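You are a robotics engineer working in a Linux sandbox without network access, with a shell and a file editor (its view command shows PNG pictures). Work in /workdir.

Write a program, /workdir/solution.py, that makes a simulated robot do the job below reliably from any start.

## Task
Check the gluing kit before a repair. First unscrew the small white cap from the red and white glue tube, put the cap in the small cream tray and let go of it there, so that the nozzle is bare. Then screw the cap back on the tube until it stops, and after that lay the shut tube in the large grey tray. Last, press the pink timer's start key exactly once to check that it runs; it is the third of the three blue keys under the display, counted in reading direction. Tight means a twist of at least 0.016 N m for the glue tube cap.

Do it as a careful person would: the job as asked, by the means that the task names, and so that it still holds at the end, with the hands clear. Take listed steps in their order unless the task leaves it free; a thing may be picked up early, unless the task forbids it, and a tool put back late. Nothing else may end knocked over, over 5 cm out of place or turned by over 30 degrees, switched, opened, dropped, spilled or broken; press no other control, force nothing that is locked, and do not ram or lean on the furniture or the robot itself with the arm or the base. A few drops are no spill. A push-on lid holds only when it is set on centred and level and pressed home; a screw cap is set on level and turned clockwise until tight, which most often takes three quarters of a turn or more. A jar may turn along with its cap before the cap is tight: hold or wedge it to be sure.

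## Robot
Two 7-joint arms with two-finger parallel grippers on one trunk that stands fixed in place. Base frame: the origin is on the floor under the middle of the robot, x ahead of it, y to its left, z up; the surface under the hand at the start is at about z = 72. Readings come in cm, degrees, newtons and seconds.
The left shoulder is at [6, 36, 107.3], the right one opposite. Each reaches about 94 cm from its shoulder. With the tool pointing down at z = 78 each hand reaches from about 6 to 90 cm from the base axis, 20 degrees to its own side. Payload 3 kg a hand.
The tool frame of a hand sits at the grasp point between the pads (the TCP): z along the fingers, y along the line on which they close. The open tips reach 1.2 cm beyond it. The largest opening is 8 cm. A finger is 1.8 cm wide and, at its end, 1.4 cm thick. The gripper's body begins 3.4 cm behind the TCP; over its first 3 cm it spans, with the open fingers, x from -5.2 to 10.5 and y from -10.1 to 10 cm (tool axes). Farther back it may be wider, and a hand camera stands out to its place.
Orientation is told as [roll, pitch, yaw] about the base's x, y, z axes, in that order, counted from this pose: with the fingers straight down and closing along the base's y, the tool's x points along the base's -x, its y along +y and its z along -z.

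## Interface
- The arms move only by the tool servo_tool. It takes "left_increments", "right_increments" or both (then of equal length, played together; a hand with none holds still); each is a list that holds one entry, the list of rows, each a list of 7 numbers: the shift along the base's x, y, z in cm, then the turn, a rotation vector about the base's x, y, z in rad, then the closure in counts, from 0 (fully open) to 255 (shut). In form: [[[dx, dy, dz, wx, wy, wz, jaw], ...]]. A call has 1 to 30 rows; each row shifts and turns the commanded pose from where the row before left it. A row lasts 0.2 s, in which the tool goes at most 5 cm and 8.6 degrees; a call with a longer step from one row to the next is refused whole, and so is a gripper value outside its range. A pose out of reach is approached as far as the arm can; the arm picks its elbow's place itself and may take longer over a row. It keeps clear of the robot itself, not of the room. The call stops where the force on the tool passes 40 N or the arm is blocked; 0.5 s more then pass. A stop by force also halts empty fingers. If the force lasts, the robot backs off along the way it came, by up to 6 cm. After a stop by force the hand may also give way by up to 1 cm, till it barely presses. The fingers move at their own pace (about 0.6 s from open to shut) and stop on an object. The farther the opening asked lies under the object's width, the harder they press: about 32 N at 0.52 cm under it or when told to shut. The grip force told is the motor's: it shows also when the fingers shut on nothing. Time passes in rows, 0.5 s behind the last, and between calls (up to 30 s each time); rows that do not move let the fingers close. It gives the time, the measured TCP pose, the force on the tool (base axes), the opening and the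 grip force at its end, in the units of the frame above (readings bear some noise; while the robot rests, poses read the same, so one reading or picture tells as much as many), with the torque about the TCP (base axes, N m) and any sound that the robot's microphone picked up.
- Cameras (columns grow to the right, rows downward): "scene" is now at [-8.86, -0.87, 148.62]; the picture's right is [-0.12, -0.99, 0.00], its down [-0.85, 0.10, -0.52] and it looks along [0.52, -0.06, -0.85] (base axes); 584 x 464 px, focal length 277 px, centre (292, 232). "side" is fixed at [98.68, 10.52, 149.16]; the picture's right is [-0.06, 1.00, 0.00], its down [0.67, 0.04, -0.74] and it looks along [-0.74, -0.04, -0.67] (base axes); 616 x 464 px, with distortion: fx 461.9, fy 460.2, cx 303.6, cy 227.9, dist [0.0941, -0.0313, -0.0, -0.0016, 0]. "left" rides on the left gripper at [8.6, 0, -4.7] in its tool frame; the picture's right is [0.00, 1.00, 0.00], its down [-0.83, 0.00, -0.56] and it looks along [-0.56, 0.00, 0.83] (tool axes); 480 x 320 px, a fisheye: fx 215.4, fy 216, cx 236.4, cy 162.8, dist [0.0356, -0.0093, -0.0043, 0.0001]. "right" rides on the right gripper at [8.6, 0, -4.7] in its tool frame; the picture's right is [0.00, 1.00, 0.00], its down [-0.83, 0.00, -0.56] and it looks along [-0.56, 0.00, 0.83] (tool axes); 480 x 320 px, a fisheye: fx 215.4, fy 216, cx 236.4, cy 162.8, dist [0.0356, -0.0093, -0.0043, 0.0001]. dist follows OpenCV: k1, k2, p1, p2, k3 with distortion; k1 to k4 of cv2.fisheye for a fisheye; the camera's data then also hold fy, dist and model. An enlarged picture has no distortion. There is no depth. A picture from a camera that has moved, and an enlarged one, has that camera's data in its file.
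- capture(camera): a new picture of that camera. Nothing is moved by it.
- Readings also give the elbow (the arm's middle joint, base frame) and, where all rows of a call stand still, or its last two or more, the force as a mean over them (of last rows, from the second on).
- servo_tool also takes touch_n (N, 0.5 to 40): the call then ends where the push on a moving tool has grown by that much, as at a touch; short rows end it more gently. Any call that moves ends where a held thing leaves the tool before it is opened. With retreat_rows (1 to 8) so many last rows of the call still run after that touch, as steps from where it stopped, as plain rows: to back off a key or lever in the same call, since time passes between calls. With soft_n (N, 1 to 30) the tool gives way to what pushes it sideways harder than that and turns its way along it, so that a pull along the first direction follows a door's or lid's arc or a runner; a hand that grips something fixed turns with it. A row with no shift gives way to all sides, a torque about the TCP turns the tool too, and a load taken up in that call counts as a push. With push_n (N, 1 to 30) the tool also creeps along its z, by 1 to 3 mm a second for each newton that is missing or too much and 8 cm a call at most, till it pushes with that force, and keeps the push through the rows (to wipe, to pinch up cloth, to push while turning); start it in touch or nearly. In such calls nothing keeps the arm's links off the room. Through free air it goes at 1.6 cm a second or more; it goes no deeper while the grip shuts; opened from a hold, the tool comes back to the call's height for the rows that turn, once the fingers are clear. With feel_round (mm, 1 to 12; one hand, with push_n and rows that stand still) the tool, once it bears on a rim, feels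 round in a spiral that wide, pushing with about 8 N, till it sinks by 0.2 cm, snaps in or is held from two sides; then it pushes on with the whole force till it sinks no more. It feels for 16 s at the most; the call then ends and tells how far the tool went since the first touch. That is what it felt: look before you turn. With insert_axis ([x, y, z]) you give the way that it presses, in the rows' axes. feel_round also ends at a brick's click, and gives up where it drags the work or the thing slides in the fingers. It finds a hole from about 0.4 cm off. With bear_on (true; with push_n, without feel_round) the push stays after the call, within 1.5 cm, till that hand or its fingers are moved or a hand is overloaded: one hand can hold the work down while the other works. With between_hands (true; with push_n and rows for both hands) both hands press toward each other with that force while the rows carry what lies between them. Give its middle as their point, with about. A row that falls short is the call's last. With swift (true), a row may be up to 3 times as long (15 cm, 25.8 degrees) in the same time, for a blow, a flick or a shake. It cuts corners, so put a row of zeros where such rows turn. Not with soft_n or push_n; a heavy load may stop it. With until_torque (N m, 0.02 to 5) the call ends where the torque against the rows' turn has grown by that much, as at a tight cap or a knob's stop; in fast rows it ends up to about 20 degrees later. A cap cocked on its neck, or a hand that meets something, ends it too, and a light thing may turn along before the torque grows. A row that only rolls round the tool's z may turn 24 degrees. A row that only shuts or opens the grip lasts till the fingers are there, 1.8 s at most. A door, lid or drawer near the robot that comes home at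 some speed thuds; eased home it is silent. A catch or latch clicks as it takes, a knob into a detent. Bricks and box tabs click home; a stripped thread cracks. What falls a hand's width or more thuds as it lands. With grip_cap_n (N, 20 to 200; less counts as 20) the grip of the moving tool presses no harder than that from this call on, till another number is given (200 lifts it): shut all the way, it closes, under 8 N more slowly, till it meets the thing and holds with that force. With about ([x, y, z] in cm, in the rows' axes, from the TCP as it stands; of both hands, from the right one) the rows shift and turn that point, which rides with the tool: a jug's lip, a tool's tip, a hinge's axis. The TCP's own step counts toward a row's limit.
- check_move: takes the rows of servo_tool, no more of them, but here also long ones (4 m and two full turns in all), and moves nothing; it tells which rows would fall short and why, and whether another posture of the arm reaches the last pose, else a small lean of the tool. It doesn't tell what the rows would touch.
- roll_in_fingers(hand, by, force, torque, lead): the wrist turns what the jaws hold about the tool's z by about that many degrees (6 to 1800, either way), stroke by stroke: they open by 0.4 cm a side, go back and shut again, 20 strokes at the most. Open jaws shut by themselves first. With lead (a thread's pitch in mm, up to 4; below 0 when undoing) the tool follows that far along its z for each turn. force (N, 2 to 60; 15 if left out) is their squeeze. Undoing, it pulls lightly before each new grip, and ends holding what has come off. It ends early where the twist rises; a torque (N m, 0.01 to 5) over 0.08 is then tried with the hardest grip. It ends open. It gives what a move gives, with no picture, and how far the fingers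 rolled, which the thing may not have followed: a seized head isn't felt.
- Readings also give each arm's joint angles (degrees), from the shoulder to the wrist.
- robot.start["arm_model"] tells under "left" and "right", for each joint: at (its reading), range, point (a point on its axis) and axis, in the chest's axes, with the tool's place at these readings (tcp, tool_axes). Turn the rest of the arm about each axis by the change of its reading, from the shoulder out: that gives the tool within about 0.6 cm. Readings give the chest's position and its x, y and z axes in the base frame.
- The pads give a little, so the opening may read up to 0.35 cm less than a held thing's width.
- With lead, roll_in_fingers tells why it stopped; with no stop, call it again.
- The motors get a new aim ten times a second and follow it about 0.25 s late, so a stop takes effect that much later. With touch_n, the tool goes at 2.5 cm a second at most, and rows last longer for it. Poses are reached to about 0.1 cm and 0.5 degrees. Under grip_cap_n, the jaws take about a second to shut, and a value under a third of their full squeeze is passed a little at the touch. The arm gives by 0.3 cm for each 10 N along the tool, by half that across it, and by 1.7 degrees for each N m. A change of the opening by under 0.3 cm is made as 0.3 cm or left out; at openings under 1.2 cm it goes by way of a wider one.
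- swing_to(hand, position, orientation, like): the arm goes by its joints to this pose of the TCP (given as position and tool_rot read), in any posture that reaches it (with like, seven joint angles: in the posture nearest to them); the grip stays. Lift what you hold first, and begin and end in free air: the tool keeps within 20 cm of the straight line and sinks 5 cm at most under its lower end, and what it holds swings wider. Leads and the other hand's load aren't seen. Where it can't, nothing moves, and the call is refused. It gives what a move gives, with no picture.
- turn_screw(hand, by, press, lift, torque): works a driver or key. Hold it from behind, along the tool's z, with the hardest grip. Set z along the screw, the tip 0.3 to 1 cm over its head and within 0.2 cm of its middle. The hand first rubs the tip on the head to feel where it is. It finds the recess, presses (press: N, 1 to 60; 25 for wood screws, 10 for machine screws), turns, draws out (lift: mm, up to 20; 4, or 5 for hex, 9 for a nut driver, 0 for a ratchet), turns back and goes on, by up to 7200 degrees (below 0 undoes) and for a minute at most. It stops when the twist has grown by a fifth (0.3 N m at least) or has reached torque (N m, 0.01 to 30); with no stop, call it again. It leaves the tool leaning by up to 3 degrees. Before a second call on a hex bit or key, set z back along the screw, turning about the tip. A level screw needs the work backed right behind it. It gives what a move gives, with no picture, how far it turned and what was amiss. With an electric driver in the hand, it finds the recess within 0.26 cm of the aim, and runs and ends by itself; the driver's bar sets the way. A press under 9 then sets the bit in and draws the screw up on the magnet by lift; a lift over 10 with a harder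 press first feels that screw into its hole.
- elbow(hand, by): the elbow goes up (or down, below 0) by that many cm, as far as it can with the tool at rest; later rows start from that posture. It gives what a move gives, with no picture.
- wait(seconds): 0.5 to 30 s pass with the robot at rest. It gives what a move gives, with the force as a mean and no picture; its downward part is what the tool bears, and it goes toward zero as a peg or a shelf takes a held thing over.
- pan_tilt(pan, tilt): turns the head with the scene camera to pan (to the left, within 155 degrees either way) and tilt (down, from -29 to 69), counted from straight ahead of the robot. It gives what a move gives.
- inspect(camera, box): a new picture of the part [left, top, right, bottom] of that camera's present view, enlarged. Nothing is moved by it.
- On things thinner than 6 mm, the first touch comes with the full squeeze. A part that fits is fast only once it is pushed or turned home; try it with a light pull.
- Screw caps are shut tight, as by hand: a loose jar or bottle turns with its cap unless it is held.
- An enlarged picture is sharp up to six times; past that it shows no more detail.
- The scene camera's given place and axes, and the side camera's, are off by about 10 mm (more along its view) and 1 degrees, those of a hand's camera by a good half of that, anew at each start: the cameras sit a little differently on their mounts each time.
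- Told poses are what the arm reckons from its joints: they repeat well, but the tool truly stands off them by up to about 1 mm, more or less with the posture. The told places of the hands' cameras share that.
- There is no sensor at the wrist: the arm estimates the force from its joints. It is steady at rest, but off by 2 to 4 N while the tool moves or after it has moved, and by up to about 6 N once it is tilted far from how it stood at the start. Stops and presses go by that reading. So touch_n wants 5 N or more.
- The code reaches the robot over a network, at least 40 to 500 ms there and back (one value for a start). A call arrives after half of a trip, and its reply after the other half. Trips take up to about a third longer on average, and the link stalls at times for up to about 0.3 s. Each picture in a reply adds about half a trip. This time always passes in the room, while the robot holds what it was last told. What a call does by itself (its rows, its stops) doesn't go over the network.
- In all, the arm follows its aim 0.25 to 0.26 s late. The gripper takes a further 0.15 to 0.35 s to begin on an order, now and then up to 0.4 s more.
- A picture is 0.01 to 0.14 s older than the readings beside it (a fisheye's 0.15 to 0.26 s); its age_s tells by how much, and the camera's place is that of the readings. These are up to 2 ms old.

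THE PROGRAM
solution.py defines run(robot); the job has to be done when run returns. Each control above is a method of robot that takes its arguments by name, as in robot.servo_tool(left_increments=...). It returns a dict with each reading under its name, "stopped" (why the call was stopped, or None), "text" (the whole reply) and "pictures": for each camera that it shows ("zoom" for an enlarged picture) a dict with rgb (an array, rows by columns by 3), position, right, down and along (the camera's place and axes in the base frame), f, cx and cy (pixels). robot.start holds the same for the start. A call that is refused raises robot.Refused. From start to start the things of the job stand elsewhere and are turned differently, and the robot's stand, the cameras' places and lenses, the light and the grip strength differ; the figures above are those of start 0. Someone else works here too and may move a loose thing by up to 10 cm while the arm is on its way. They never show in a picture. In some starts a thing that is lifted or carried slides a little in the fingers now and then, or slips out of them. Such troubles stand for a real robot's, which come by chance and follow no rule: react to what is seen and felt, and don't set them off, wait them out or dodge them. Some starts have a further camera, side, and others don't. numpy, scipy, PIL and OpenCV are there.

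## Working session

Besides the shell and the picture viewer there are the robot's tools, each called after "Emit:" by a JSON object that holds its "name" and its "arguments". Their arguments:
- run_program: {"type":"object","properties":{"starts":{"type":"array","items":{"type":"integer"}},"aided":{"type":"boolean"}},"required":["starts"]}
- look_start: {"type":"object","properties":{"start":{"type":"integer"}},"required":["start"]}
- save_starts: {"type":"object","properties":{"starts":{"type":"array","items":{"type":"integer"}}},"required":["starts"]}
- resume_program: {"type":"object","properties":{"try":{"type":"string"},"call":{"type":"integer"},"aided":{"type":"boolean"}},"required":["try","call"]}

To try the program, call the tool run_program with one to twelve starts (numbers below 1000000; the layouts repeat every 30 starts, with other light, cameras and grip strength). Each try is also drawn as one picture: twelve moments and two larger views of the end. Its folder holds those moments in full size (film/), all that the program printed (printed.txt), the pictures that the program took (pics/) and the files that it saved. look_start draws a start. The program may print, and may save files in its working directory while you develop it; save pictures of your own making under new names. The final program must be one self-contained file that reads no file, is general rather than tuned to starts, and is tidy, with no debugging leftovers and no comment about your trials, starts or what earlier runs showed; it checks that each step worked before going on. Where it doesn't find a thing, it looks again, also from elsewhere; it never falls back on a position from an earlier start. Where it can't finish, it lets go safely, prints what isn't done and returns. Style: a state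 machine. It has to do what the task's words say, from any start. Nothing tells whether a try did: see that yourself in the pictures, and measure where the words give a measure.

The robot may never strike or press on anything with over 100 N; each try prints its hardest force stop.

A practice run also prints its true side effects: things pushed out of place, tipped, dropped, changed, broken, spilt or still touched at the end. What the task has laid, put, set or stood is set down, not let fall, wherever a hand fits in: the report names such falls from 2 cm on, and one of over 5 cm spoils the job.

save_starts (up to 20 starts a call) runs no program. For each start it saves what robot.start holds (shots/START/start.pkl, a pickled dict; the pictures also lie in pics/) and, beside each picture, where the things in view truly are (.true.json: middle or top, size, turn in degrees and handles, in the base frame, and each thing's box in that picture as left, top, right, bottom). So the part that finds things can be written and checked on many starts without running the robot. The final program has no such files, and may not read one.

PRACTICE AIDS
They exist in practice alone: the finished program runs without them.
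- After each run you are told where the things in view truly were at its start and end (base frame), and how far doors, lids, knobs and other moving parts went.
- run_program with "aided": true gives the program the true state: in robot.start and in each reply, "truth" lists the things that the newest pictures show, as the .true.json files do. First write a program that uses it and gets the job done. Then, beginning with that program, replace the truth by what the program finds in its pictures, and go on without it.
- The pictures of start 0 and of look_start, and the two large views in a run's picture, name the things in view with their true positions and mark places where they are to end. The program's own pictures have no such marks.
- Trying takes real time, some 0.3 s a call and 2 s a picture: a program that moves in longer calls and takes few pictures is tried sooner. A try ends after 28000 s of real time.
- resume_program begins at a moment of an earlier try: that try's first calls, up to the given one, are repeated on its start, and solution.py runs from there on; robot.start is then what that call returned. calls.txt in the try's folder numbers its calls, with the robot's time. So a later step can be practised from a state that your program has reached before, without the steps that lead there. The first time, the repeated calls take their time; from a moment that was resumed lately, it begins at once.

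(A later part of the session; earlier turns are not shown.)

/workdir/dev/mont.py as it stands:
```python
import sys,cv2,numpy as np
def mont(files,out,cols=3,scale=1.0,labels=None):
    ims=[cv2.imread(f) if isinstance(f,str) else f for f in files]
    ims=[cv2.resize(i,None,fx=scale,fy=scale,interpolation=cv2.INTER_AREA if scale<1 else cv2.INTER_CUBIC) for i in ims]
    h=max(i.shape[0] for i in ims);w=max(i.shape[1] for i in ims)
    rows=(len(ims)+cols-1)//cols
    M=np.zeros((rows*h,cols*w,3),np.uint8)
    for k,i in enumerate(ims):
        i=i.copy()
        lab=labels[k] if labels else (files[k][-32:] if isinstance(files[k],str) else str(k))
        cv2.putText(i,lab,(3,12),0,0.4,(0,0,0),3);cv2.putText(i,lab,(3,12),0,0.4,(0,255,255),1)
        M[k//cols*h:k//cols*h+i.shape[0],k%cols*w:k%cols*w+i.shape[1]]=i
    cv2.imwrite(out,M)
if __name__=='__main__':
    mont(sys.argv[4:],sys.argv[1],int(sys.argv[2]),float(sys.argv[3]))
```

View /workdir/v/m1.png

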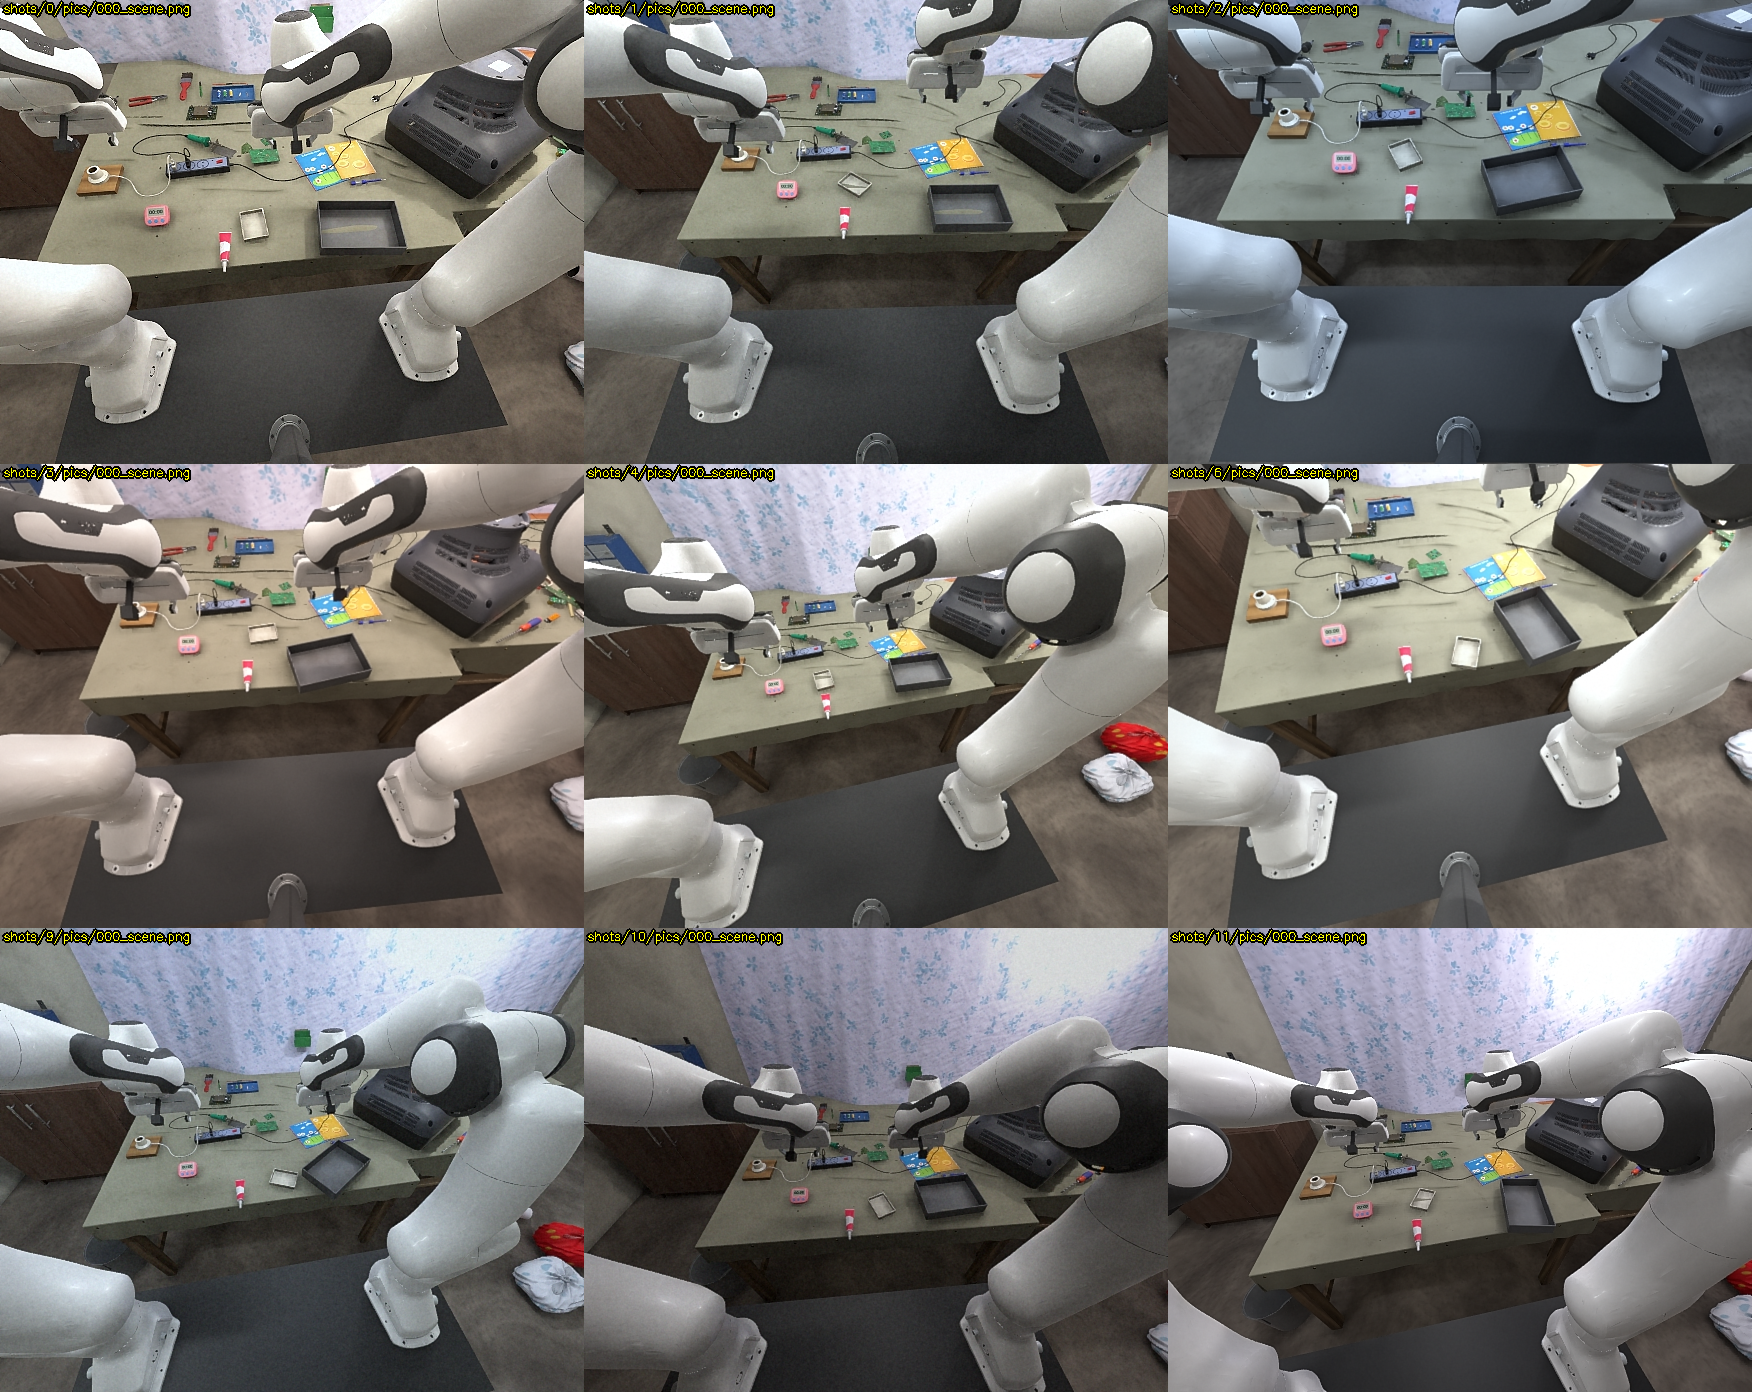

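```bash
cd /workdir; cat > lib0.py <<'E'
import numpy as np, cv2
from scipy.spatial.transform import Rotation as Rot
R0=np.diag([-1.,1.,-1.])
def rpy2R(rpy): return Rot.from_euler('xyz',rpy,degrees=True).as_matrix()@R0
def R2rpy(R): return Rot.from_matrix(R@R0).as_euler('xyz',degrees=True)
def jaw(gap): return float(np.clip(255*(1-gap/8),0,255))
def project(p,P):
    P=np.atleast_2d(P)-p['position']
    x,y,z=P@p['right'],P@p['down'],P@p['along']
    fy=p.get('fy',p['f'])
    if p.get('model')=='fisheye':
        r=np.hypot(x,y)+1e-9;th=np.arctan2(r,z);k=p['dist']
        d=th*(1+k[0]*th**2+k[1]*th**4+k[2]*th**6+k[3]*th**8)
        return np.c_[p['cx']+p['f']*d*x/r,p['cy']+fy*d*y/r]
    x,y=x/z,y/z
    if 'dist' in p:
        k=p['dist'];r2=x*x+y*y;s=1+k[0]*r2+k[1]*r2**2+k[4]*r2**3
        x,y=x*s+2*k[2]*x*y+k[3]*(r2+2*x*x),y*s+k[2]*(r2+2*y*y)+2*k[3]*x*y
    return np.c_[p['cx']+p['f']*x,p['cy']+fy*y]
class Bot:
    def __init__(s,robot):
        s.r=robot;s.last=dict(robot.start);s.jaw={h:jaw(robot.start[h+'_finger_gap']) for h in('left','right')}
    def up(s,o):
        s.last.update(o);return o
    def call(s,name,**k):
        return s.up(getattr(s.r,name)(**k))
    def pose(s,h): return np.array(s.last[h+'_position'],float),rpy2R(s.last[h+'_tool_rot'])
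    def move(s,h,pos=None,R=None,gap=None,step=4.,turn=8.,**kw):
        p0,Ra=s.pose(h)
        pos=p0 if pos is None else np.array(pos,float);R=Ra if R is None else R
        if gap is not None:s.jaw[h]=jaw(gap)
        d=pos-p0;w=Rot.from_matrix(R@Ra.T).as_rotvec()
        n=int(max(1,np.ceil(np.linalg.norm(d)/step),np.ceil(np.degrees(np.linalg.norm(w))/turn)))
        rows=[[*map(float,d/n),*map(float,w/n),s.jaw[h]]]*n
        for i in range(0,n,30):
            o=s.call('servo_tool',**{h+'_increments':[rows[i:i+30]]},**kw)
            if o['stopped']: print('STOP',o['stopped']);break
        return o
    def grip(s,h,gap,**kw):
        s.jaw[h]=jaw(gap)
        return s.call('servo_tool',**{h+'_increments':[[[0,0,0,0,0,0,s.jaw[h]]]]},**kw)
    def zoom(s,cam,P,half):
        p=s.call('capture',camera=cam)['pictures'][cam]
        u,v=project(p,P)[0]
        H,W=p['rgb'].shape[:2]
        u=np.clip(u,half,W-half);v=np.clip(v,half,H-half)
        return s.call('inspect',camera=cam,box=[int(u-half),int(v-half),int(u+half),int(v+half)])['pictures']['zoom']
    def show(s,h):
        l=s.last;print(h,l['clock'],l[h+'_position'],l[h+'_tool_rot'],'F',l[h+'_force'],'M',l[h+'_moment'],'gap',l[h+'_finger_gap'],'g',l[h+'_grasp_force'],'q',l[h+'_joint angles'])
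def truth(o,name):
    for t in o.get('truth',[]):
        if t['name']==name and 'centre' in t:return t
E
cat > solution.py <<'E'
import sys,os
sys.path.insert(0,'/workdir')
from lib0 import *
def run(robot):
    print(os.getcwd())
    b=Bot(robot)
    print(type(robot.start['truth']), str(robot.start['truth'])[:600])
    tube=np.array([48,9.9,72.8]);cap=np.array([41.8,9.8,73.3]);timer=np.array([63,32,74.3])
    z=b.zoom('scene',tube,30);print({k:(v if k!='rgb' else v.shape) for k,v in z.items()})
    o=b.move('left',tube+[2,0,14],rpy2R([0,0,0]));print(o['text']);print(list(o['pictures']),list(o))
    z=b.zoom('left',tube,90);print({k:(v if k!='rgb' else v.shape) for k,v in z.items()})
    z=b.zoom('left',cap,35)
    o=b.move('left',tube+[0,0,6],rpy2R([0,0,0]))
    z=b.zoom('left',cap,45)
    o=b.move('left',tube+[-3,0,6],rpy2R([0,0,0]))
    b.move('left',cap+[0,2,8],rpy2R([0,0,-80]))
    z=b.zoom('left',tube-[2,0,0],110)
    z=b.zoom('left',cap,40)
    b.move('left',timer+[-2,0,14],rpy2R([0,0,0]))
    z=b.zoom('left',timer,70)
    b.move('left',[66,6.6,86],rpy2R([0,0,0]))
    z=b.zoom('left',[66,6.6,73],110)
E
```

```text
(no output)
```

Emit:
{"name": "run_program", "arguments": {"starts": [1], "aided": true}}

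```text
start 1: the program ran to its end; ended at 21 s after 22 calls; force stops 0; side effects: none; picture: runs/003_start1/film.png
truly, at the start (base frame, cm): glue tube middle [48.0, 9.9, 72.8], turned -90.0 degrees; glue tube cap middle [41.8, 9.8, 73.3], turned -90.0 degrees; screw tray top [66.0, 6.6, 72.2], turned 51.0 degrees; scrap tray top [52.0, -34.2, 72.2], turned 89.0 degrees; timer start key middle [60.4, 30.0, 74.3], slid to -0.0 (shut 0.0, open 0.2); timer second key middle [60.4, 32.0, 74.3], slid to -0.0 (shut 0.0, open 0.2); timer minute key middle [60.4, 34.0, 74.3], slid to -0.0 (shut 0.0, open 0.2); pink kitchen timer middle [63.0, 32.0, 74.3], turned -90.0 degrees; blue notebook cover middle [80.5, -26.4, 72.5], turned to -0.0 degrees (shut 0.0, open 180.0); blue notebook middle [80.6, -26.5, 72.2], turned -72.0 degrees; test lamp cord middle [78.2, 36.9, 74.7]; scrap tray middle [52.0, -34.2, 74.5], turned 89.0 degrees; blue mains tester middle [71.5, -42.6, 72.7], turned -87.0 degrees; test lamp plug middle [83.4, 28.0, 76.5], turned -86.0 degrees; screw tray middle [66.0, 6.6, 72.9], turned 51.0 degrees; soldering iron plug middle [83.8, 23.0, 76.5], turned -86.0 degrees
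truly, at the end (base frame, cm): glue tube middle [48.0, 9.9, 72.8], turned -90.0 degrees; glue tube cap middle [41.8, 9.8, 73.3], turned -90.0 degrees; screw tray top [66.0, 6.6, 72.2], turned 51.0 degrees; scrap tray top [52.0, -34.2, 72.2], turned 89.0 degrees; timer start key middle [60.4, 30.0, 74.3], slid to -0.0 (shut 0.0, open 0.2); screw tray middle [66.0, 6.6, 72.9], turned 51.0 degrees; power strip switch middle [84.6, 11.8, 75.4], turned to -0.0 degrees (shut 0.0, open 24.0); power strip middle [84.1, 19.2, 73.6], turned -86.0 degrees; soldering iron plug middle [83.8, 23.0, 76.5], turned -86.0 degrees; red-ringed circuit board middle [88.5, -5.1, 72.7], turned -84.0 degrees; pink kitchen timer middle [63.0, 32.0, 74.3], turned -90.0 degrees; timer second key middle [60.4, 32.0, 74.3], slid to -0.0 (shut 0.0, open 0.2); test lamp plug middle [83.4, 28.0, 76.5], turned -86.0 degrees; timer minute key middle [60.4, 34.0, 74.3], slid to -0.0 (shut 0.0, open 0.2); soldering iron stand middle [93.8, 10.9, 73.5], turned -122.0 degrees; circuit board shard middle [95.0, 1.7, 72.1], turned -85.0 degrees
truly, parts that move: timer start key slides from 0 (shut) to 2 (open) mm: -0 at the start, -0 to -0 on the way, -0 at the end; timer second key slides from 0 (shut) to 2 (open) mm: -0 at the start, -0 to -0 on the way, -0 at the end; timer minute key slides from 0 (shut) to 2 (open) mm: -0 at the start, -0 to -0 on the way, -0 at the end; blue notebook cover turns from 0 (shut) to 180 (open) degrees: -0 at the start, -0 to -0 on the way, -0 at the end; power strip switch turns from 0 (shut) to 24 (open) degrees: -0 at the start, -0 to -0 on the way, -0 at the end; yellow notebook cover turns from 0 (shut) to 180 (open) degrees: -0 at the start, -0 to -0 on the way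, -0 at the end
/workdir/runs/003_start1
<class 'list'> [{'name': 'glue tube', 'centre': [48.0, 9.9, 72.8], 'size': [3.8, 2.3, 14.2], 'yaw': -90.0, 'tilt': 85, 'foot_top_z': [70.9, 74.7]}, {'name': 'glue tube cap', 'centre': [41.8, 9.8, 73.3], 'size': [1.4, 1.2, 3.2], 'yaw': -90.0, 'tilt': 85, 'foot_top_z': [72.5, 74.1]}, {'name': 'screw tray', 'top': [66.0, 6.6, 72.2], 'size': [10.0, 7.0], 'yaw': 51.0}, {'name': 'scrap tray', 'top': [52.0, -34.2, 72.2], 'size': [25.0, 17.0], 'yaw': 89.0}, {'name': 'timer start key', 'centre': [60.4, 30.0, 74.3], 'handles': [[60.4, 30.0, 74.4]], 'moves': 'slides', 'axis': [0.44, 0.0, -0.9], 'now': -0.0, 'shut_open'
{'position': array([ -8.34,  -0.18, 149.12]), 'right': array([-0.0224, -0.9997,  0.    ]), 'down': array([-0.8199,  0.0183, -0.5722]), 'along': array([ 0.5721, -0.0128, -0.8201]), 'f': 2059.2, 'cx': 539.5, 'cy': 286.1, 'age_s': 0.113, 'rgb': (464, 584, 3)}
clock: 3.7
left_position: [50.03, 9.95, 86.81]
left_tool_rot: [0.0, 0.0, 0.0]
left_force: [1.4, 0.6, 1.5]
left_moment: [-0.17, 0.04, 0.0]
left_finger_gap: 7.99
left_grasp_force: 0.0
left_joint angles: [13.8, 14.1, 16.2, 135.2, -7.5, 31.4, 36.0]
left_elbow: [20.4, 30.1, 136.0]
right_position: [66.03, -20.21, 107.17]
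right_tool_rot: [-0.1, -0.1, -0.1]
right_force: [0.4, 0.2, 1.9]
right_moment: [0.01, 0.08, -0.01]
right_finger_gap: 7.99
right_grasp_force: 0.0
right_joint angles: [10.6, 12.6, 4.6, 102.1, -1.2, 65.4, 15.6]
right_elbow: [20.51, -32.61, 136.3]
left joints allow a turn about the tool's z of: [280.0, -90.0]
chest position: [-0.0, -0.01, 107.27]
chest axes: [[1.0, 0.0, 0.0], [0.0, 1.0, 0.0], [0.0, 0.0, 1.0]]
head pan, tilt: [-1.3, 55.1]
[] ['stopped', 'text', 'clock', 'left_position', 'left_tool_rot', 'left_force', 'left_moment', 'left_finger_gap', 'left_grasp_force', 'left_joint angles', 'left_elbow', 'right_position', 'right_tool_rot', 'right_force', 'right_moment', 'right_finger_gap', 'right_grasp_force', 'right_joint angles', 'right_elbow', "left joints allow a turn about the tool's z of", 'chest position', 'chest axes', 'head pan, tilt', 'truth', 'pictures']
{'position': array([41.38,  9.94, 91.47]), 'right': array([ 6.e-04,  1.e+00, -4.e-04]), 'down': array([ 8.275e-01, -2.000e-04,  5.614e-01]), 'along': array([ 5.614e-01, -6.000e-04, -8.275e-01]), 'f': 460.5, 'cx': 241.1, 'cy': 394.9, 'age_s': 0.221, 'rgb': (480, 480, 3)}
```

```bash
cd /workdir; ls runs/003_start1 runs/003_start1/pics runs/003_start1/film; cat runs/003_start1/calls.txt | cut -c1-200 | head -30; python3 dev/mont.py v/m1.png 4 1 $(ls runs/003_start1/pics/*zoom*.png)
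```

```text
runs/003_start1:
calls.txt
film
film.png
pics
printed.txt
solution.py

runs/003_start1/film:
00_0s.png
01_0s.png
02_0s.png
03_0s.png
04_7s.png
05_7s.png
06_12s.png
07_12s.png
08_18s.png
09_18s.png
10_21s.png
11_21s.png

runs/003_start1/pics:
000_left.json
000_left.png
000_right.json
000_right.png
000_scene.json
000_scene.png
000_side.json
000_side.png
001_scene.json
001_scene.png
002_zoom.json
002_zoom.png
004_left.json
004_left.png
005_zoom.json
005_zoom.png
006_left.json
006_left.png
007_zoom.json
007_zoom.png
010_left.json
010_left.png
011_zoom.json
011_zoom.png
015_left.json
015_left.png
016_zoom.json
016_zoom.png
017_left.json
017_left.png
018_zoom.json
018_zoom.png
020_left.json
020_left.png
021_zoom.json
021_zoom.png
024_left.json
024_left.png
025_zoom.json
025_zoom.png
1 0.2 s capture
2 0.6 s inspect
3 3.7 s servo_tool
4 3.9 s capture
5 4.3 s inspect
6 4.8 s capture
7 5.2 s inspect
8 6.7 s servo_tool
9 7.0 s capture
10 7.4 s inspect
11 9.3 s servo_tool
12 12.2 s servo_tool
13 12.5 s capture
14 12.9 s inspect
15 13.3 s capture
16 13.8 s inspect
17 16.9 s servo_tool
18 17.1 s capture
19 17.6 s inspect
20 19.9 s servo_tool
21 20.1 s capture
22 20.6 s inspect
```

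View /workdir/v/m1.png

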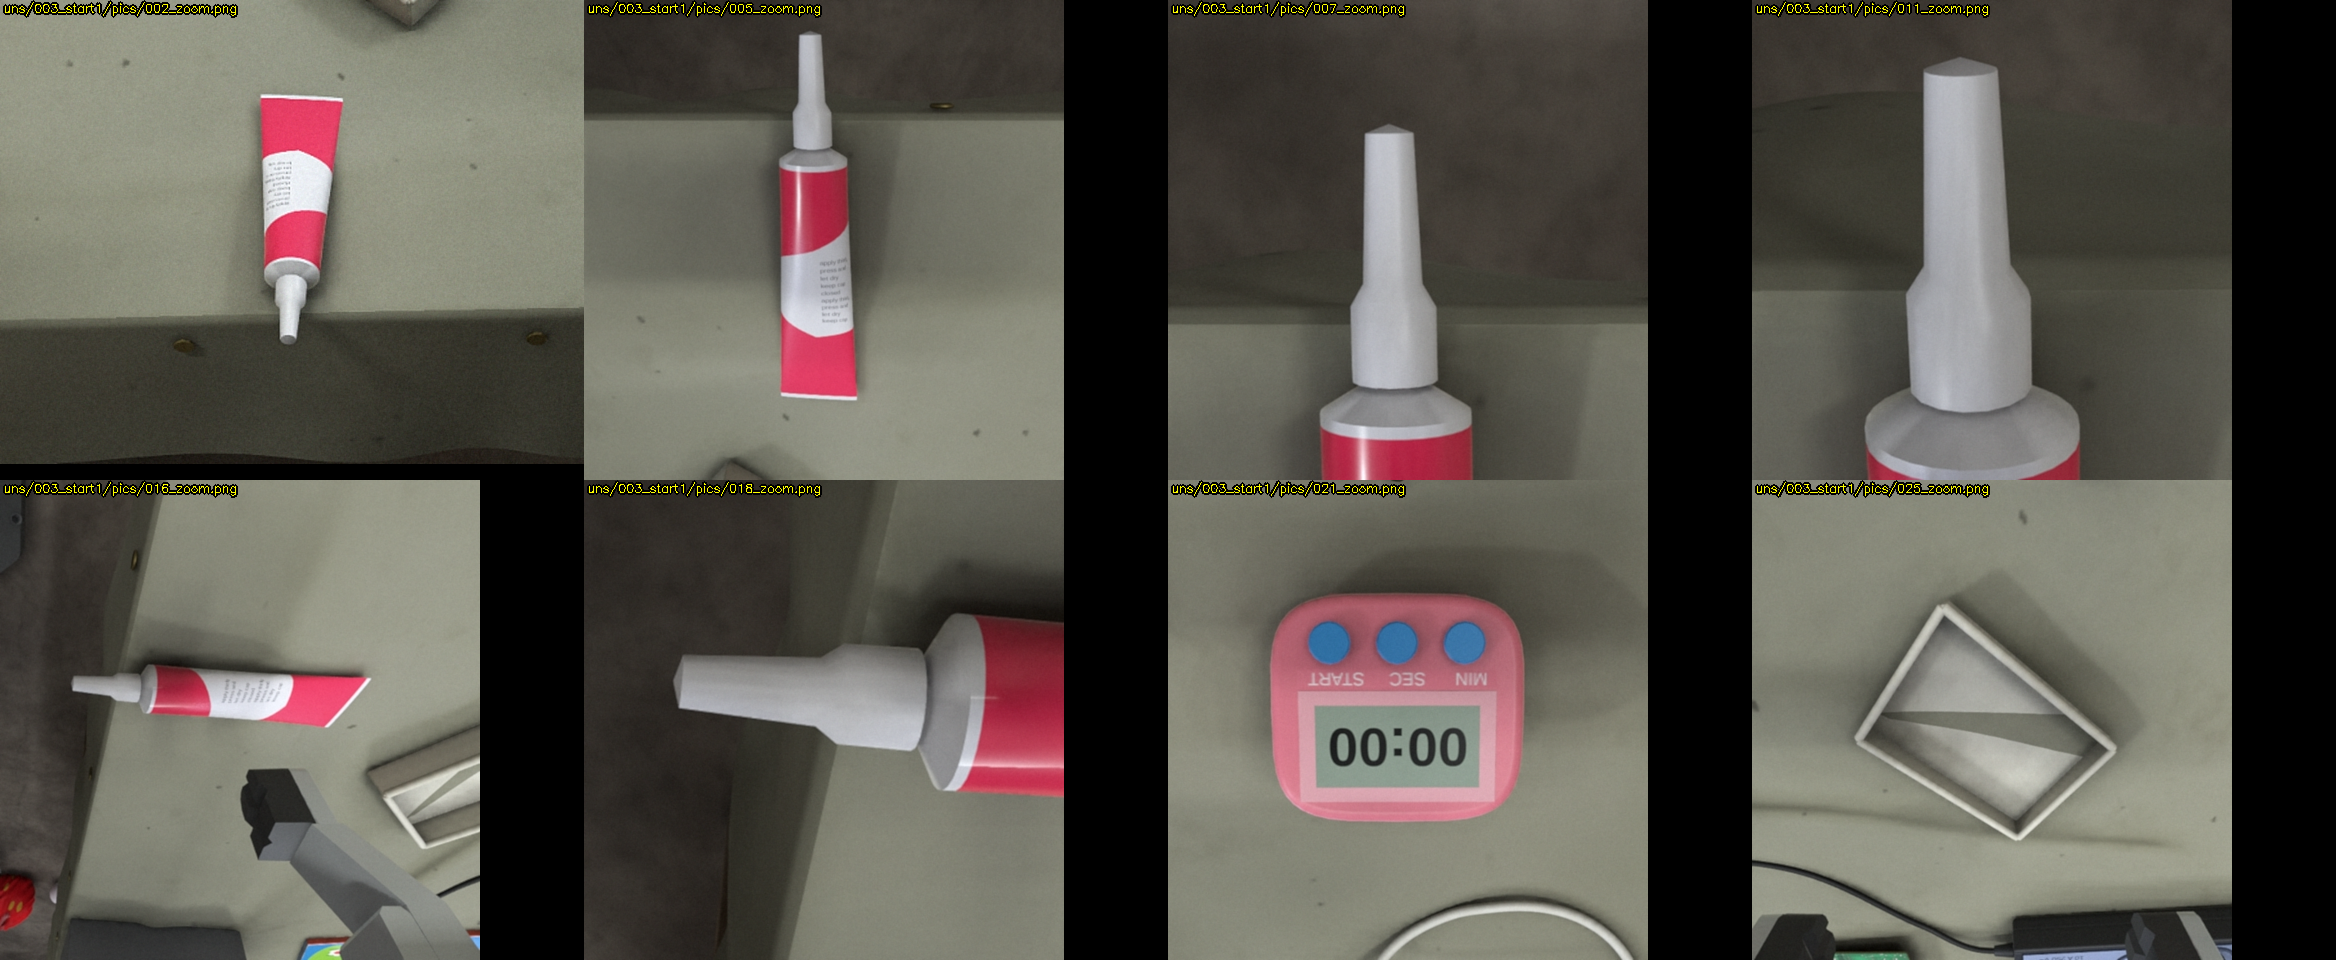

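```bash
cd /workdir; cat > dev/u.py <<'E'
import json,cv2,numpy as np,sys,glob
sys.path.insert(0,'/workdir')
from lib0 import *
def load(f):
    f=f.replace('.png','').replace('.json','')
    p=json.load(open(f+'.json'))
    for k in('position','right','down','along','dist'):
        if k in p:p[k]=np.array(p[k],float)
    p['rgb']=cv2.imread(f+'.png')[:,:,::-1].copy();return p
def ortho(p,O,ex,ey,wx,wy,res):
    xs=np.arange(-wx/2,wx/2,res);ys=np.arange(-wy/2,wy/2,res)
    X,Y=np.meshgrid(xs,ys);P=np.array(O)+X[...,None]*np.array(ex)+Y[...,None]*np.array(ey)
    uv=project(p,P.reshape(-1,3)).reshape(*X.shape,2).astype(np.float32)
    return cv2.remap(p['rgb'],uv[...,0],uv[...,1],cv2.INTER_LINEAR)
def grid(im,res,wx,wy,step=1):
    im=im.copy()
    for x in np.arange(-int(wx/2),int(wx/2)+1,step):
        u=int((x+wx/2)/res);cv2.line(im,(u,0),(u,12),(255,255,0),1);cv2.putText(im,f'{x:g}',(u+2,24),0,0.4,(255,255,0))
        for y in np.arange(-int(wy/2),int(wy/2)+1,step): cv2.circle(im,(u,int((y+wy/2)/res)),1,(0,255,0),-1)
    return im
E
cat > /tmp/a.py <<'E'
import sys;sys.path.insert(0,'/workdir/dev')
from u import *
a=np.array([-np.cos(np.radians(5)),0,np.sin(np.radians(5))])
ims=[]
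for n in ['005','007','011','016','018']:
    p=load(f'/workdir/runs/003_start1/pics/{n}_zoom')
    O=np.array([48,9.9,72.8]); v=p['position']-O; ey=np.cross(v,a);ey/=np.linalg.norm(ey)
    ims.append(grid(ortho(p,O,a,ey,18,4.4,0.012),0.012,18,4.4))
cv2.imwrite('/workdir/v/m1.png',np.vstack(ims)[:,:,::-1])
E
python3 /tmp/a.py
```

```text
(no output)
```

View /workdir/v/m1.png

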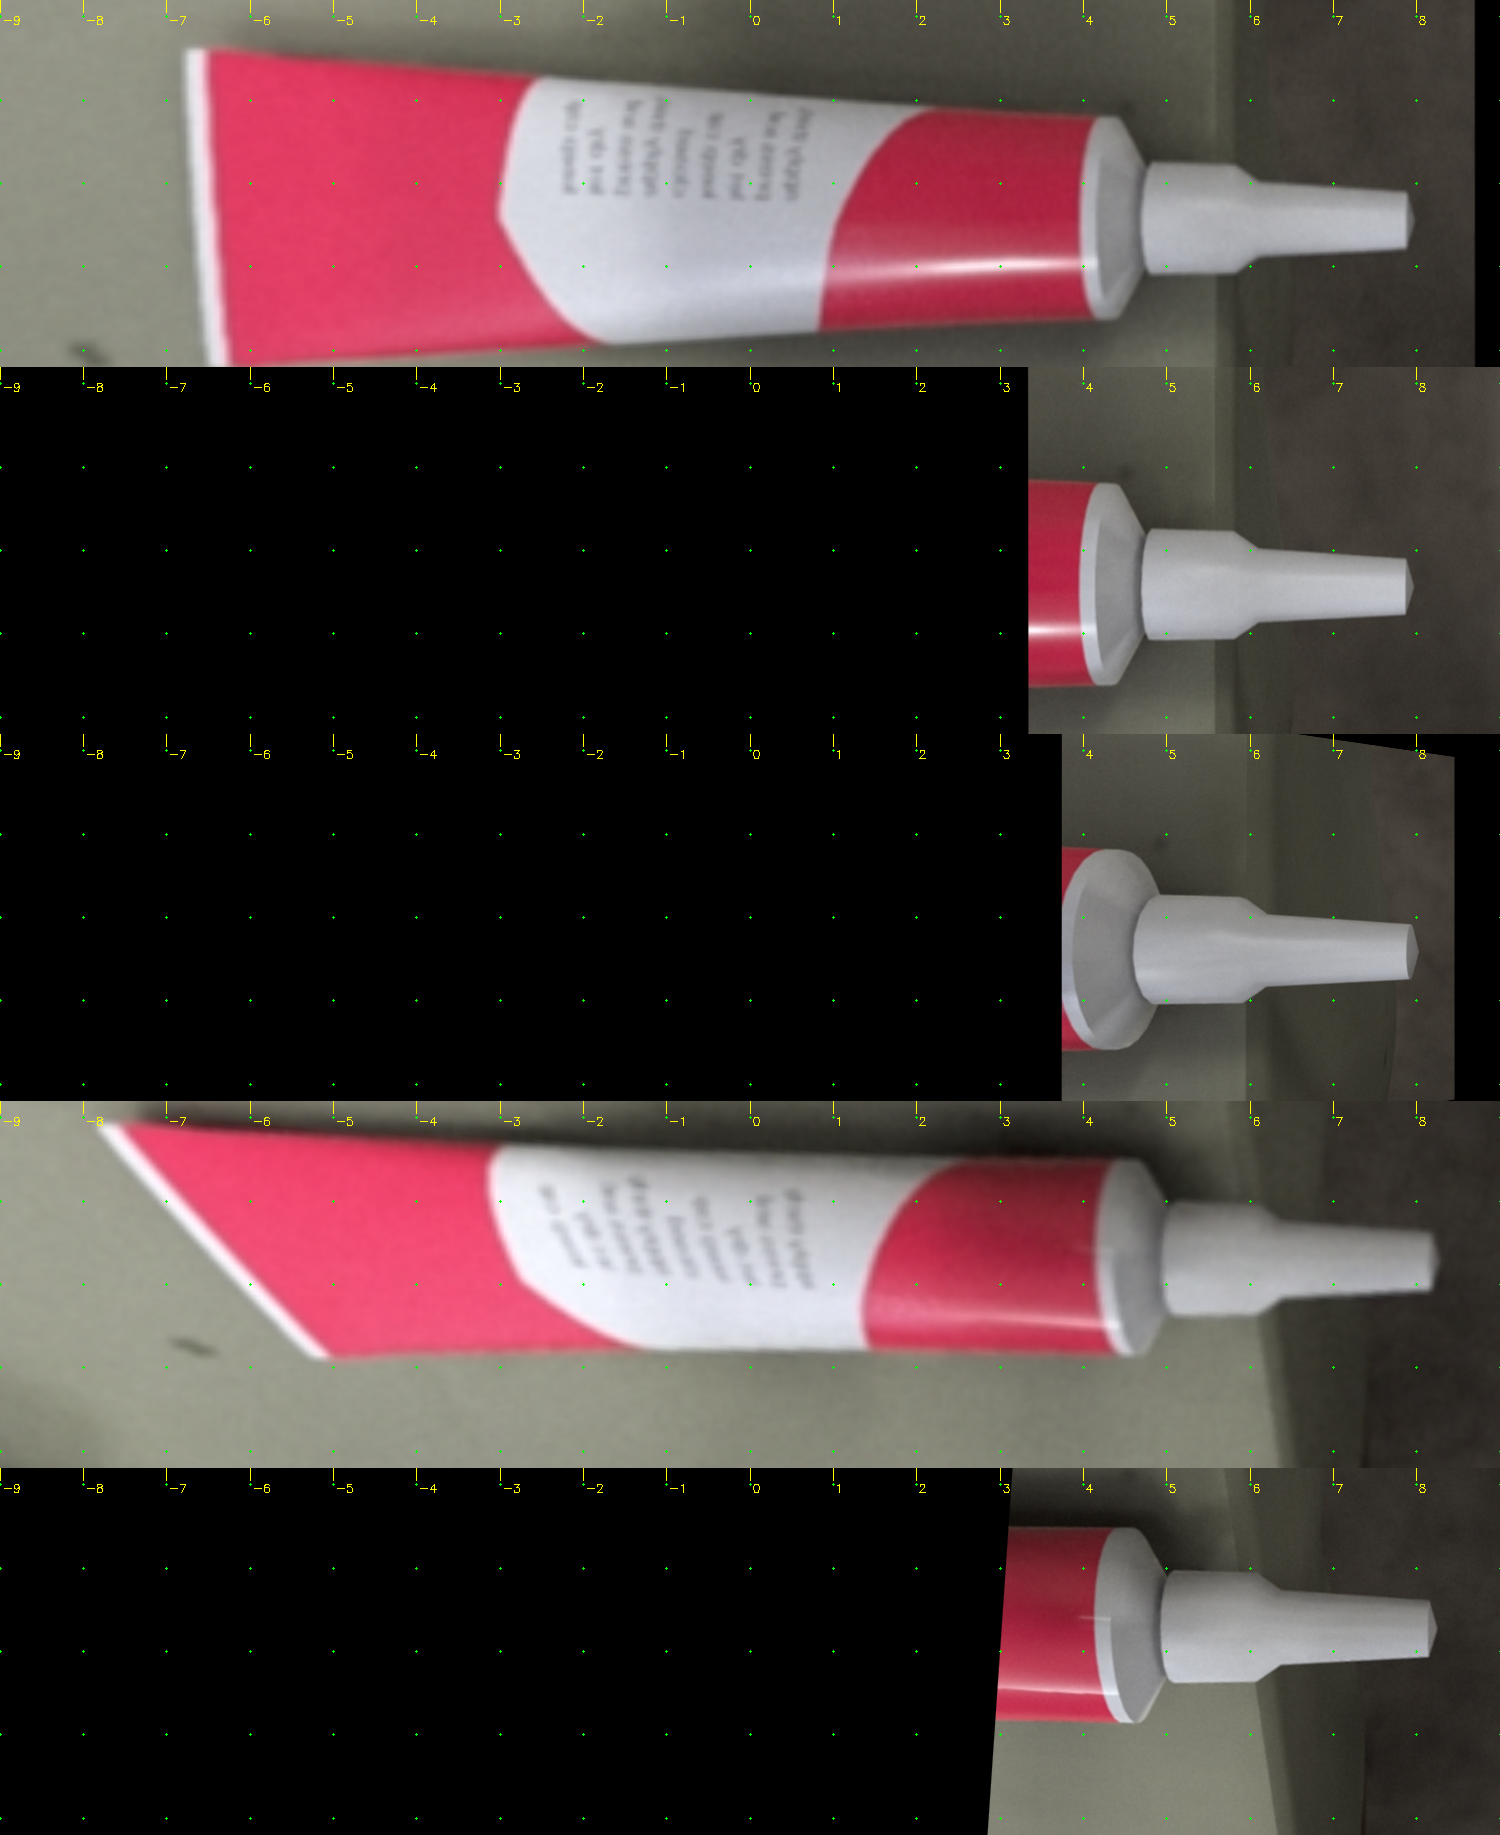

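```bash
cd /workdir; cat >> lib0.py <<'E'
def Rz(a): return Rot.from_euler('z',a,degrees=True).as_matrix()
def frame(z,x):
    z=np.array(z,float);z/=np.linalg.norm(z);x=np.array(x,float);x-=z*(x@z);x/=np.linalg.norm(x)
    return np.c_[x,np.cross(z,x),z]
def T(o,*names):
    for n in names or ('glue tube','glue tube cap'):
        t=truth(o,n);print('   truth',n,t and {k:v for k,v in t.items() if k not in('name','size','box')})
E
cat > solution.py <<'E'
import sys,os
sys.path.insert(0,'/workdir')
from lib0 import *
def run(robot):
    b=Bot(robot)
    tube=np.array(truth(robot.start,'glue tube')['centre'])
    b.move('left',[45,35,100],rpy2R([0,0,0]))
    g=tube+[-2.2,0,0];g[2]=73.4
    b.move('right',g+[0,0,15],rpy2R([0,0,90]),gap=5);b.show('right')
    b.move('right',g+[0,0,6],rpy2R([0,0,180]));b.show('right')
    b.zoom('right',g,110)
    b.move('right',g,step=1.5);b.show('right')
    b.zoom('right',g,110)
    o=b.grip('right',0,grip_cap_n=20);b.show('right');print(o['text'])
    b.zoom('right',g,110);T(b.last)
    b.move('right',g+[0,0,12]);b.show('right')
    b.zoom('right',g+[0,0,12],110);T(b.last)
    H=np.array([50,5,91.])
    b.move('right',H,rpy2R([0,0,60]));b.show('right')
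    d=Rz(60)@[1,0,0]
    b.move('right',H,frame(d,[0,0,-1]));b.show('right')
    b.zoom('right',H,110);T(b.last)
    b.call('capture',camera='side');b.zoom('scene',H,45);T(b.last)
E
```

```text
(no output)
```

Emit:
{"name": "run_program", "arguments": {"starts": [1], "aided": true}}

```text
start 1: the program ran to its end; ended at 27 s after 21 calls; force stops 0; side effects: glue tube is still touched; picture: runs/004_start1/film.png
truly, at the start (base frame, cm): glue tube middle [48.0, 9.9, 72.8], turned -90.0 degrees; glue tube cap middle [41.8, 9.8, 73.3], turned -90.0 degrees; screw tray top [66.0, 6.6, 72.2], turned 51.0 degrees; scrap tray top [52.0, -34.2, 72.2], turned 89.0 degrees; timer start key middle [60.4, 30.0, 74.3], slid to -0.0 (shut 0.0, open 0.2); timer second key middle [60.4, 32.0, 74.3], slid to -0.0 (shut 0.0, open 0.2); timer minute key middle [60.4, 34.0, 74.3], slid to -0.0 (shut 0.0, open 0.2); pink kitchen timer middle [63.0, 32.0, 74.3], turned -90.0 degrees; blue notebook cover middle [80.5, -26.4, 72.5], turned to -0.0 degrees (shut 0.0, open 180.0); blue notebook middle [80.6, -26.5, 72.2], turned -72.0 degrees; test lamp cord middle [78.2, 36.9, 74.7]; scrap tray middle [52.0, -34.2, 74.5], turned 89.0 degrees; blue mains tester middle [71.5, -42.6, 72.7], turned -87.0 degrees; test lamp plug middle [83.4, 28.0, 76.5], turned -86.0 degrees; screw tray middle [66.0, 6.6, 72.9], turned 51.0 degrees; soldering iron plug middle [83.8, 23.0, 76.5], turned -86.0 degrees
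truly, at the end (base frame, cm): glue tube middle [50.4, 5.5, 88.8], turned 144.0 degrees; glue tube cap middle [50.1, 5.2, 94.9], turned 144.0 degrees; screw tray top [66.0, 6.6, 72.2], turned 51.0 degrees; scrap tray top [52.0, -34.2, 72.2], turned 89.0 degrees; timer start key middle [60.4, 30.0, 74.3], slid to -0.0 (shut 0.0, open 0.2); screw tray middle [66.0, 6.6, 72.9], turned 51.0 degrees; timer minute key middle [60.4, 34.0, 74.3], slid to -0.0 (shut 0.0, open 0.2); timer second key middle [60.4, 32.0, 74.3], slid to -0.0 (shut 0.0, open 0.2); pink kitchen timer middle [63.0, 32.0, 74.3], turned -90.0 degrees; power strip switch middle [84.6, 11.8, 75.4], turned to -0.0 degrees (shut 0.0, open 24.0); soldering iron plug middle [83.8, 23.0, 76.5], turned -86.0 degrees; power strip middle [84.1, 19.2, 73.6], turned -86.0 degrees; test lamp cord middle [78.2, 36.9, 74.7]; test lamp plug middle [83.4, 28.0, 76.5], turned -86.0 degrees; scrap tray middle [52.0, -34.2, 74.5], turned 89.0 degrees; red-ringed circuit board middle [88.5, -5.1, 72.7], turned -84.0 degrees
truly, parts that move: timer start key slides from 0 (shut) to 2 (open) mm: -0 at the start, -0 to -0 on the way, -0 at the end; timer second key slides from 0 (shut) to 2 (open) mm: -0 at the start, -0 to -0 on the way, -0 at the end; timer minute key slides from 0 (shut) to 2 (open) mm: -0 at the start, -0 to -0 on the way, -0 at the end; blue notebook cover turns from 0 (shut) to 180 (open) degrees: -0 at the start, -0 to -0 on the way, -0 at the end; yellow notebook cover turns from 0 (shut) to 180 (open) degrees: -0 at the start, -0 to -0 on the way, -0 at the end; power strip switch turns from 0 (shut) to 24 (open) degrees: -0 at the start, -0 to -0 on the way, -0 at the end
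7, 41.6, 33.6, 111.7, -36.5, 37.7, -107.5]
right 10.1 [45.81, 9.91, 73.44] [0.0, -0.3, 179.7] F [-0.2, 0.7, 1.6] M [-0.19, 0.04, -0.23] gap 5.0 g 0.2 q [19.3, 48.8, 28.9, 108.3, -40.5, 33.7, -104.9]
right 13.0 [45.82, 9.88, 73.46] [0.0, -0.3, 179.7] F [0.0, 0.4, 1.7] M [-0.17, 0.04, -0.24] gap 2.37 g 16.6 q [19.3, 48.8, 28.9, 108.4, -40.5, 33.7, -104.9]
clock: 13.0
left_position: [44.99, 34.97, 99.98]
left_tool_rot: [0.0, 0.0, 0.1]
left_force: [1.5, 0.7, 0.2]
left_mean force: [1.43, 0.86, 0.13]
left_moment: [-0.03, 0.02, 0.08]
left_finger_gap: 7.99
left_grasp_force: 0.0
left_joint angles: [-0.8, -22.0, 2.3, 153.0, 1.2, 48.9, 0.7]
left_elbow: [1.81, 35.6, 139.7]
right_position: [45.82, 9.88, 73.46]
right_tool_rot: [0.0, -0.3, 179.7]
right_force: [0.0, 0.4, 1.7]
right_mean force: [-0.07, 0.55, 1.64]
right_moment: [-0.17, 0.04, -0.24]
right_finger_gap: 2.37
right_grasp_force: 16.6
right_joint angles: [19.3, 48.8, 28.9, 108.4, -40.5, 33.7, -104.9]
right_elbow: [31.61, -22.8, 122.69]
right joints allow a turn about the tool's z of: [280.0, -110.0]
chest position: [-0.0, -0.01, 107.27]
chest axes: [[1.0, 0.0, 0.0], [0.0, 1.0, 0.0], [0.0, 0.0, 1.0]]
head pan, tilt: [-1.3, 55.1]
   truth glue tube {'centre': [48.0, 9.9, 72.8], 'yaw': -90.0, 'tilt': 85, 'foot_top_z': [70.9, 74.7]}
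   truth glue tube cap {'centre': [41.8, 9.8, 73.3], 'yaw': -90.0, 'tilt': 85, 'foot_top_z': [72.5, 74.1]}
right 15.2 [45.71, 9.85, 85.3] [0.1, -0.3, 179.7] F [-0.8, 0.6, 1.3] M [-0.23, -0.07, -0.17] gap 2.33 g 20.3 q [12.0, 34.9, 38.6, 113.3, -31.5, 42.8, -110.2]
   truth glue tube {'centre': [47.8, 9.9, 84.6], 'yaw': -90.0, 'tilt': 85, 'foot_top_z': [82.7, 86.5]}
   truth glue tube cap {'centre': [41.7, 9.8, 85.1], 'yaw': -90.0, 'tilt': 85, 'foot_top_z': [84.4, 85.9]}
right 19.8 [50.08, 5.09, 91.07] [0.2, -0.1, 60.2] F [-0.4, 1.7, 0.6] M [-0.23, -0.12, -0.13] gap 2.33 g 19.9 q [23.3, 22.3, 20.5, 115.3, -10.7, 44.2, -10.2]
right 24.4 [50.06, 4.95, 90.99] [132.6, -90.0, -72.9] F [0.9, -1.6, 0.9] M [-0.3, -0.02, 0.3] gap 2.33 g 20.4 q [36.9, 22.8, -0.8, 138.1, 155.3, 72.6, -171.8]
   truth glue tube {'centre': [50.4, 5.5, 88.8], 'yaw': 144.0, 'tilt': 4, 'foot_top_z': [81.6, 95.9]}
   truth glue tube cap {'centre': [50.1, 5.2, 94.9], 'yaw': 144.0, 'tilt': 4, 'foot_top_z': [93.3, 96.5]}
   truth glue tube {'centre': [50.4, 5.5, 88.8], 'yaw': 144.0, 'tilt': 4, 'foot_top_z': [81.6, 96.0]}
   truth glue tube cap {'centre': [50.1, 5.2, 94.9], 'yaw': 144.0, 'tilt': 4, 'foot_top_z': [93.3, 96.6]}
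```

```bash
cd /workdir; python3 dev/mont.py v/m1.png 4 0.9 $(ls runs/004_start1/pics/*zoom*.png) $(ls runs/004_start1/pics/*side*.png | tail -1) $(ls runs/004_start1/pics/*scene*.png | tail -1)
```

```text
(no output)
```

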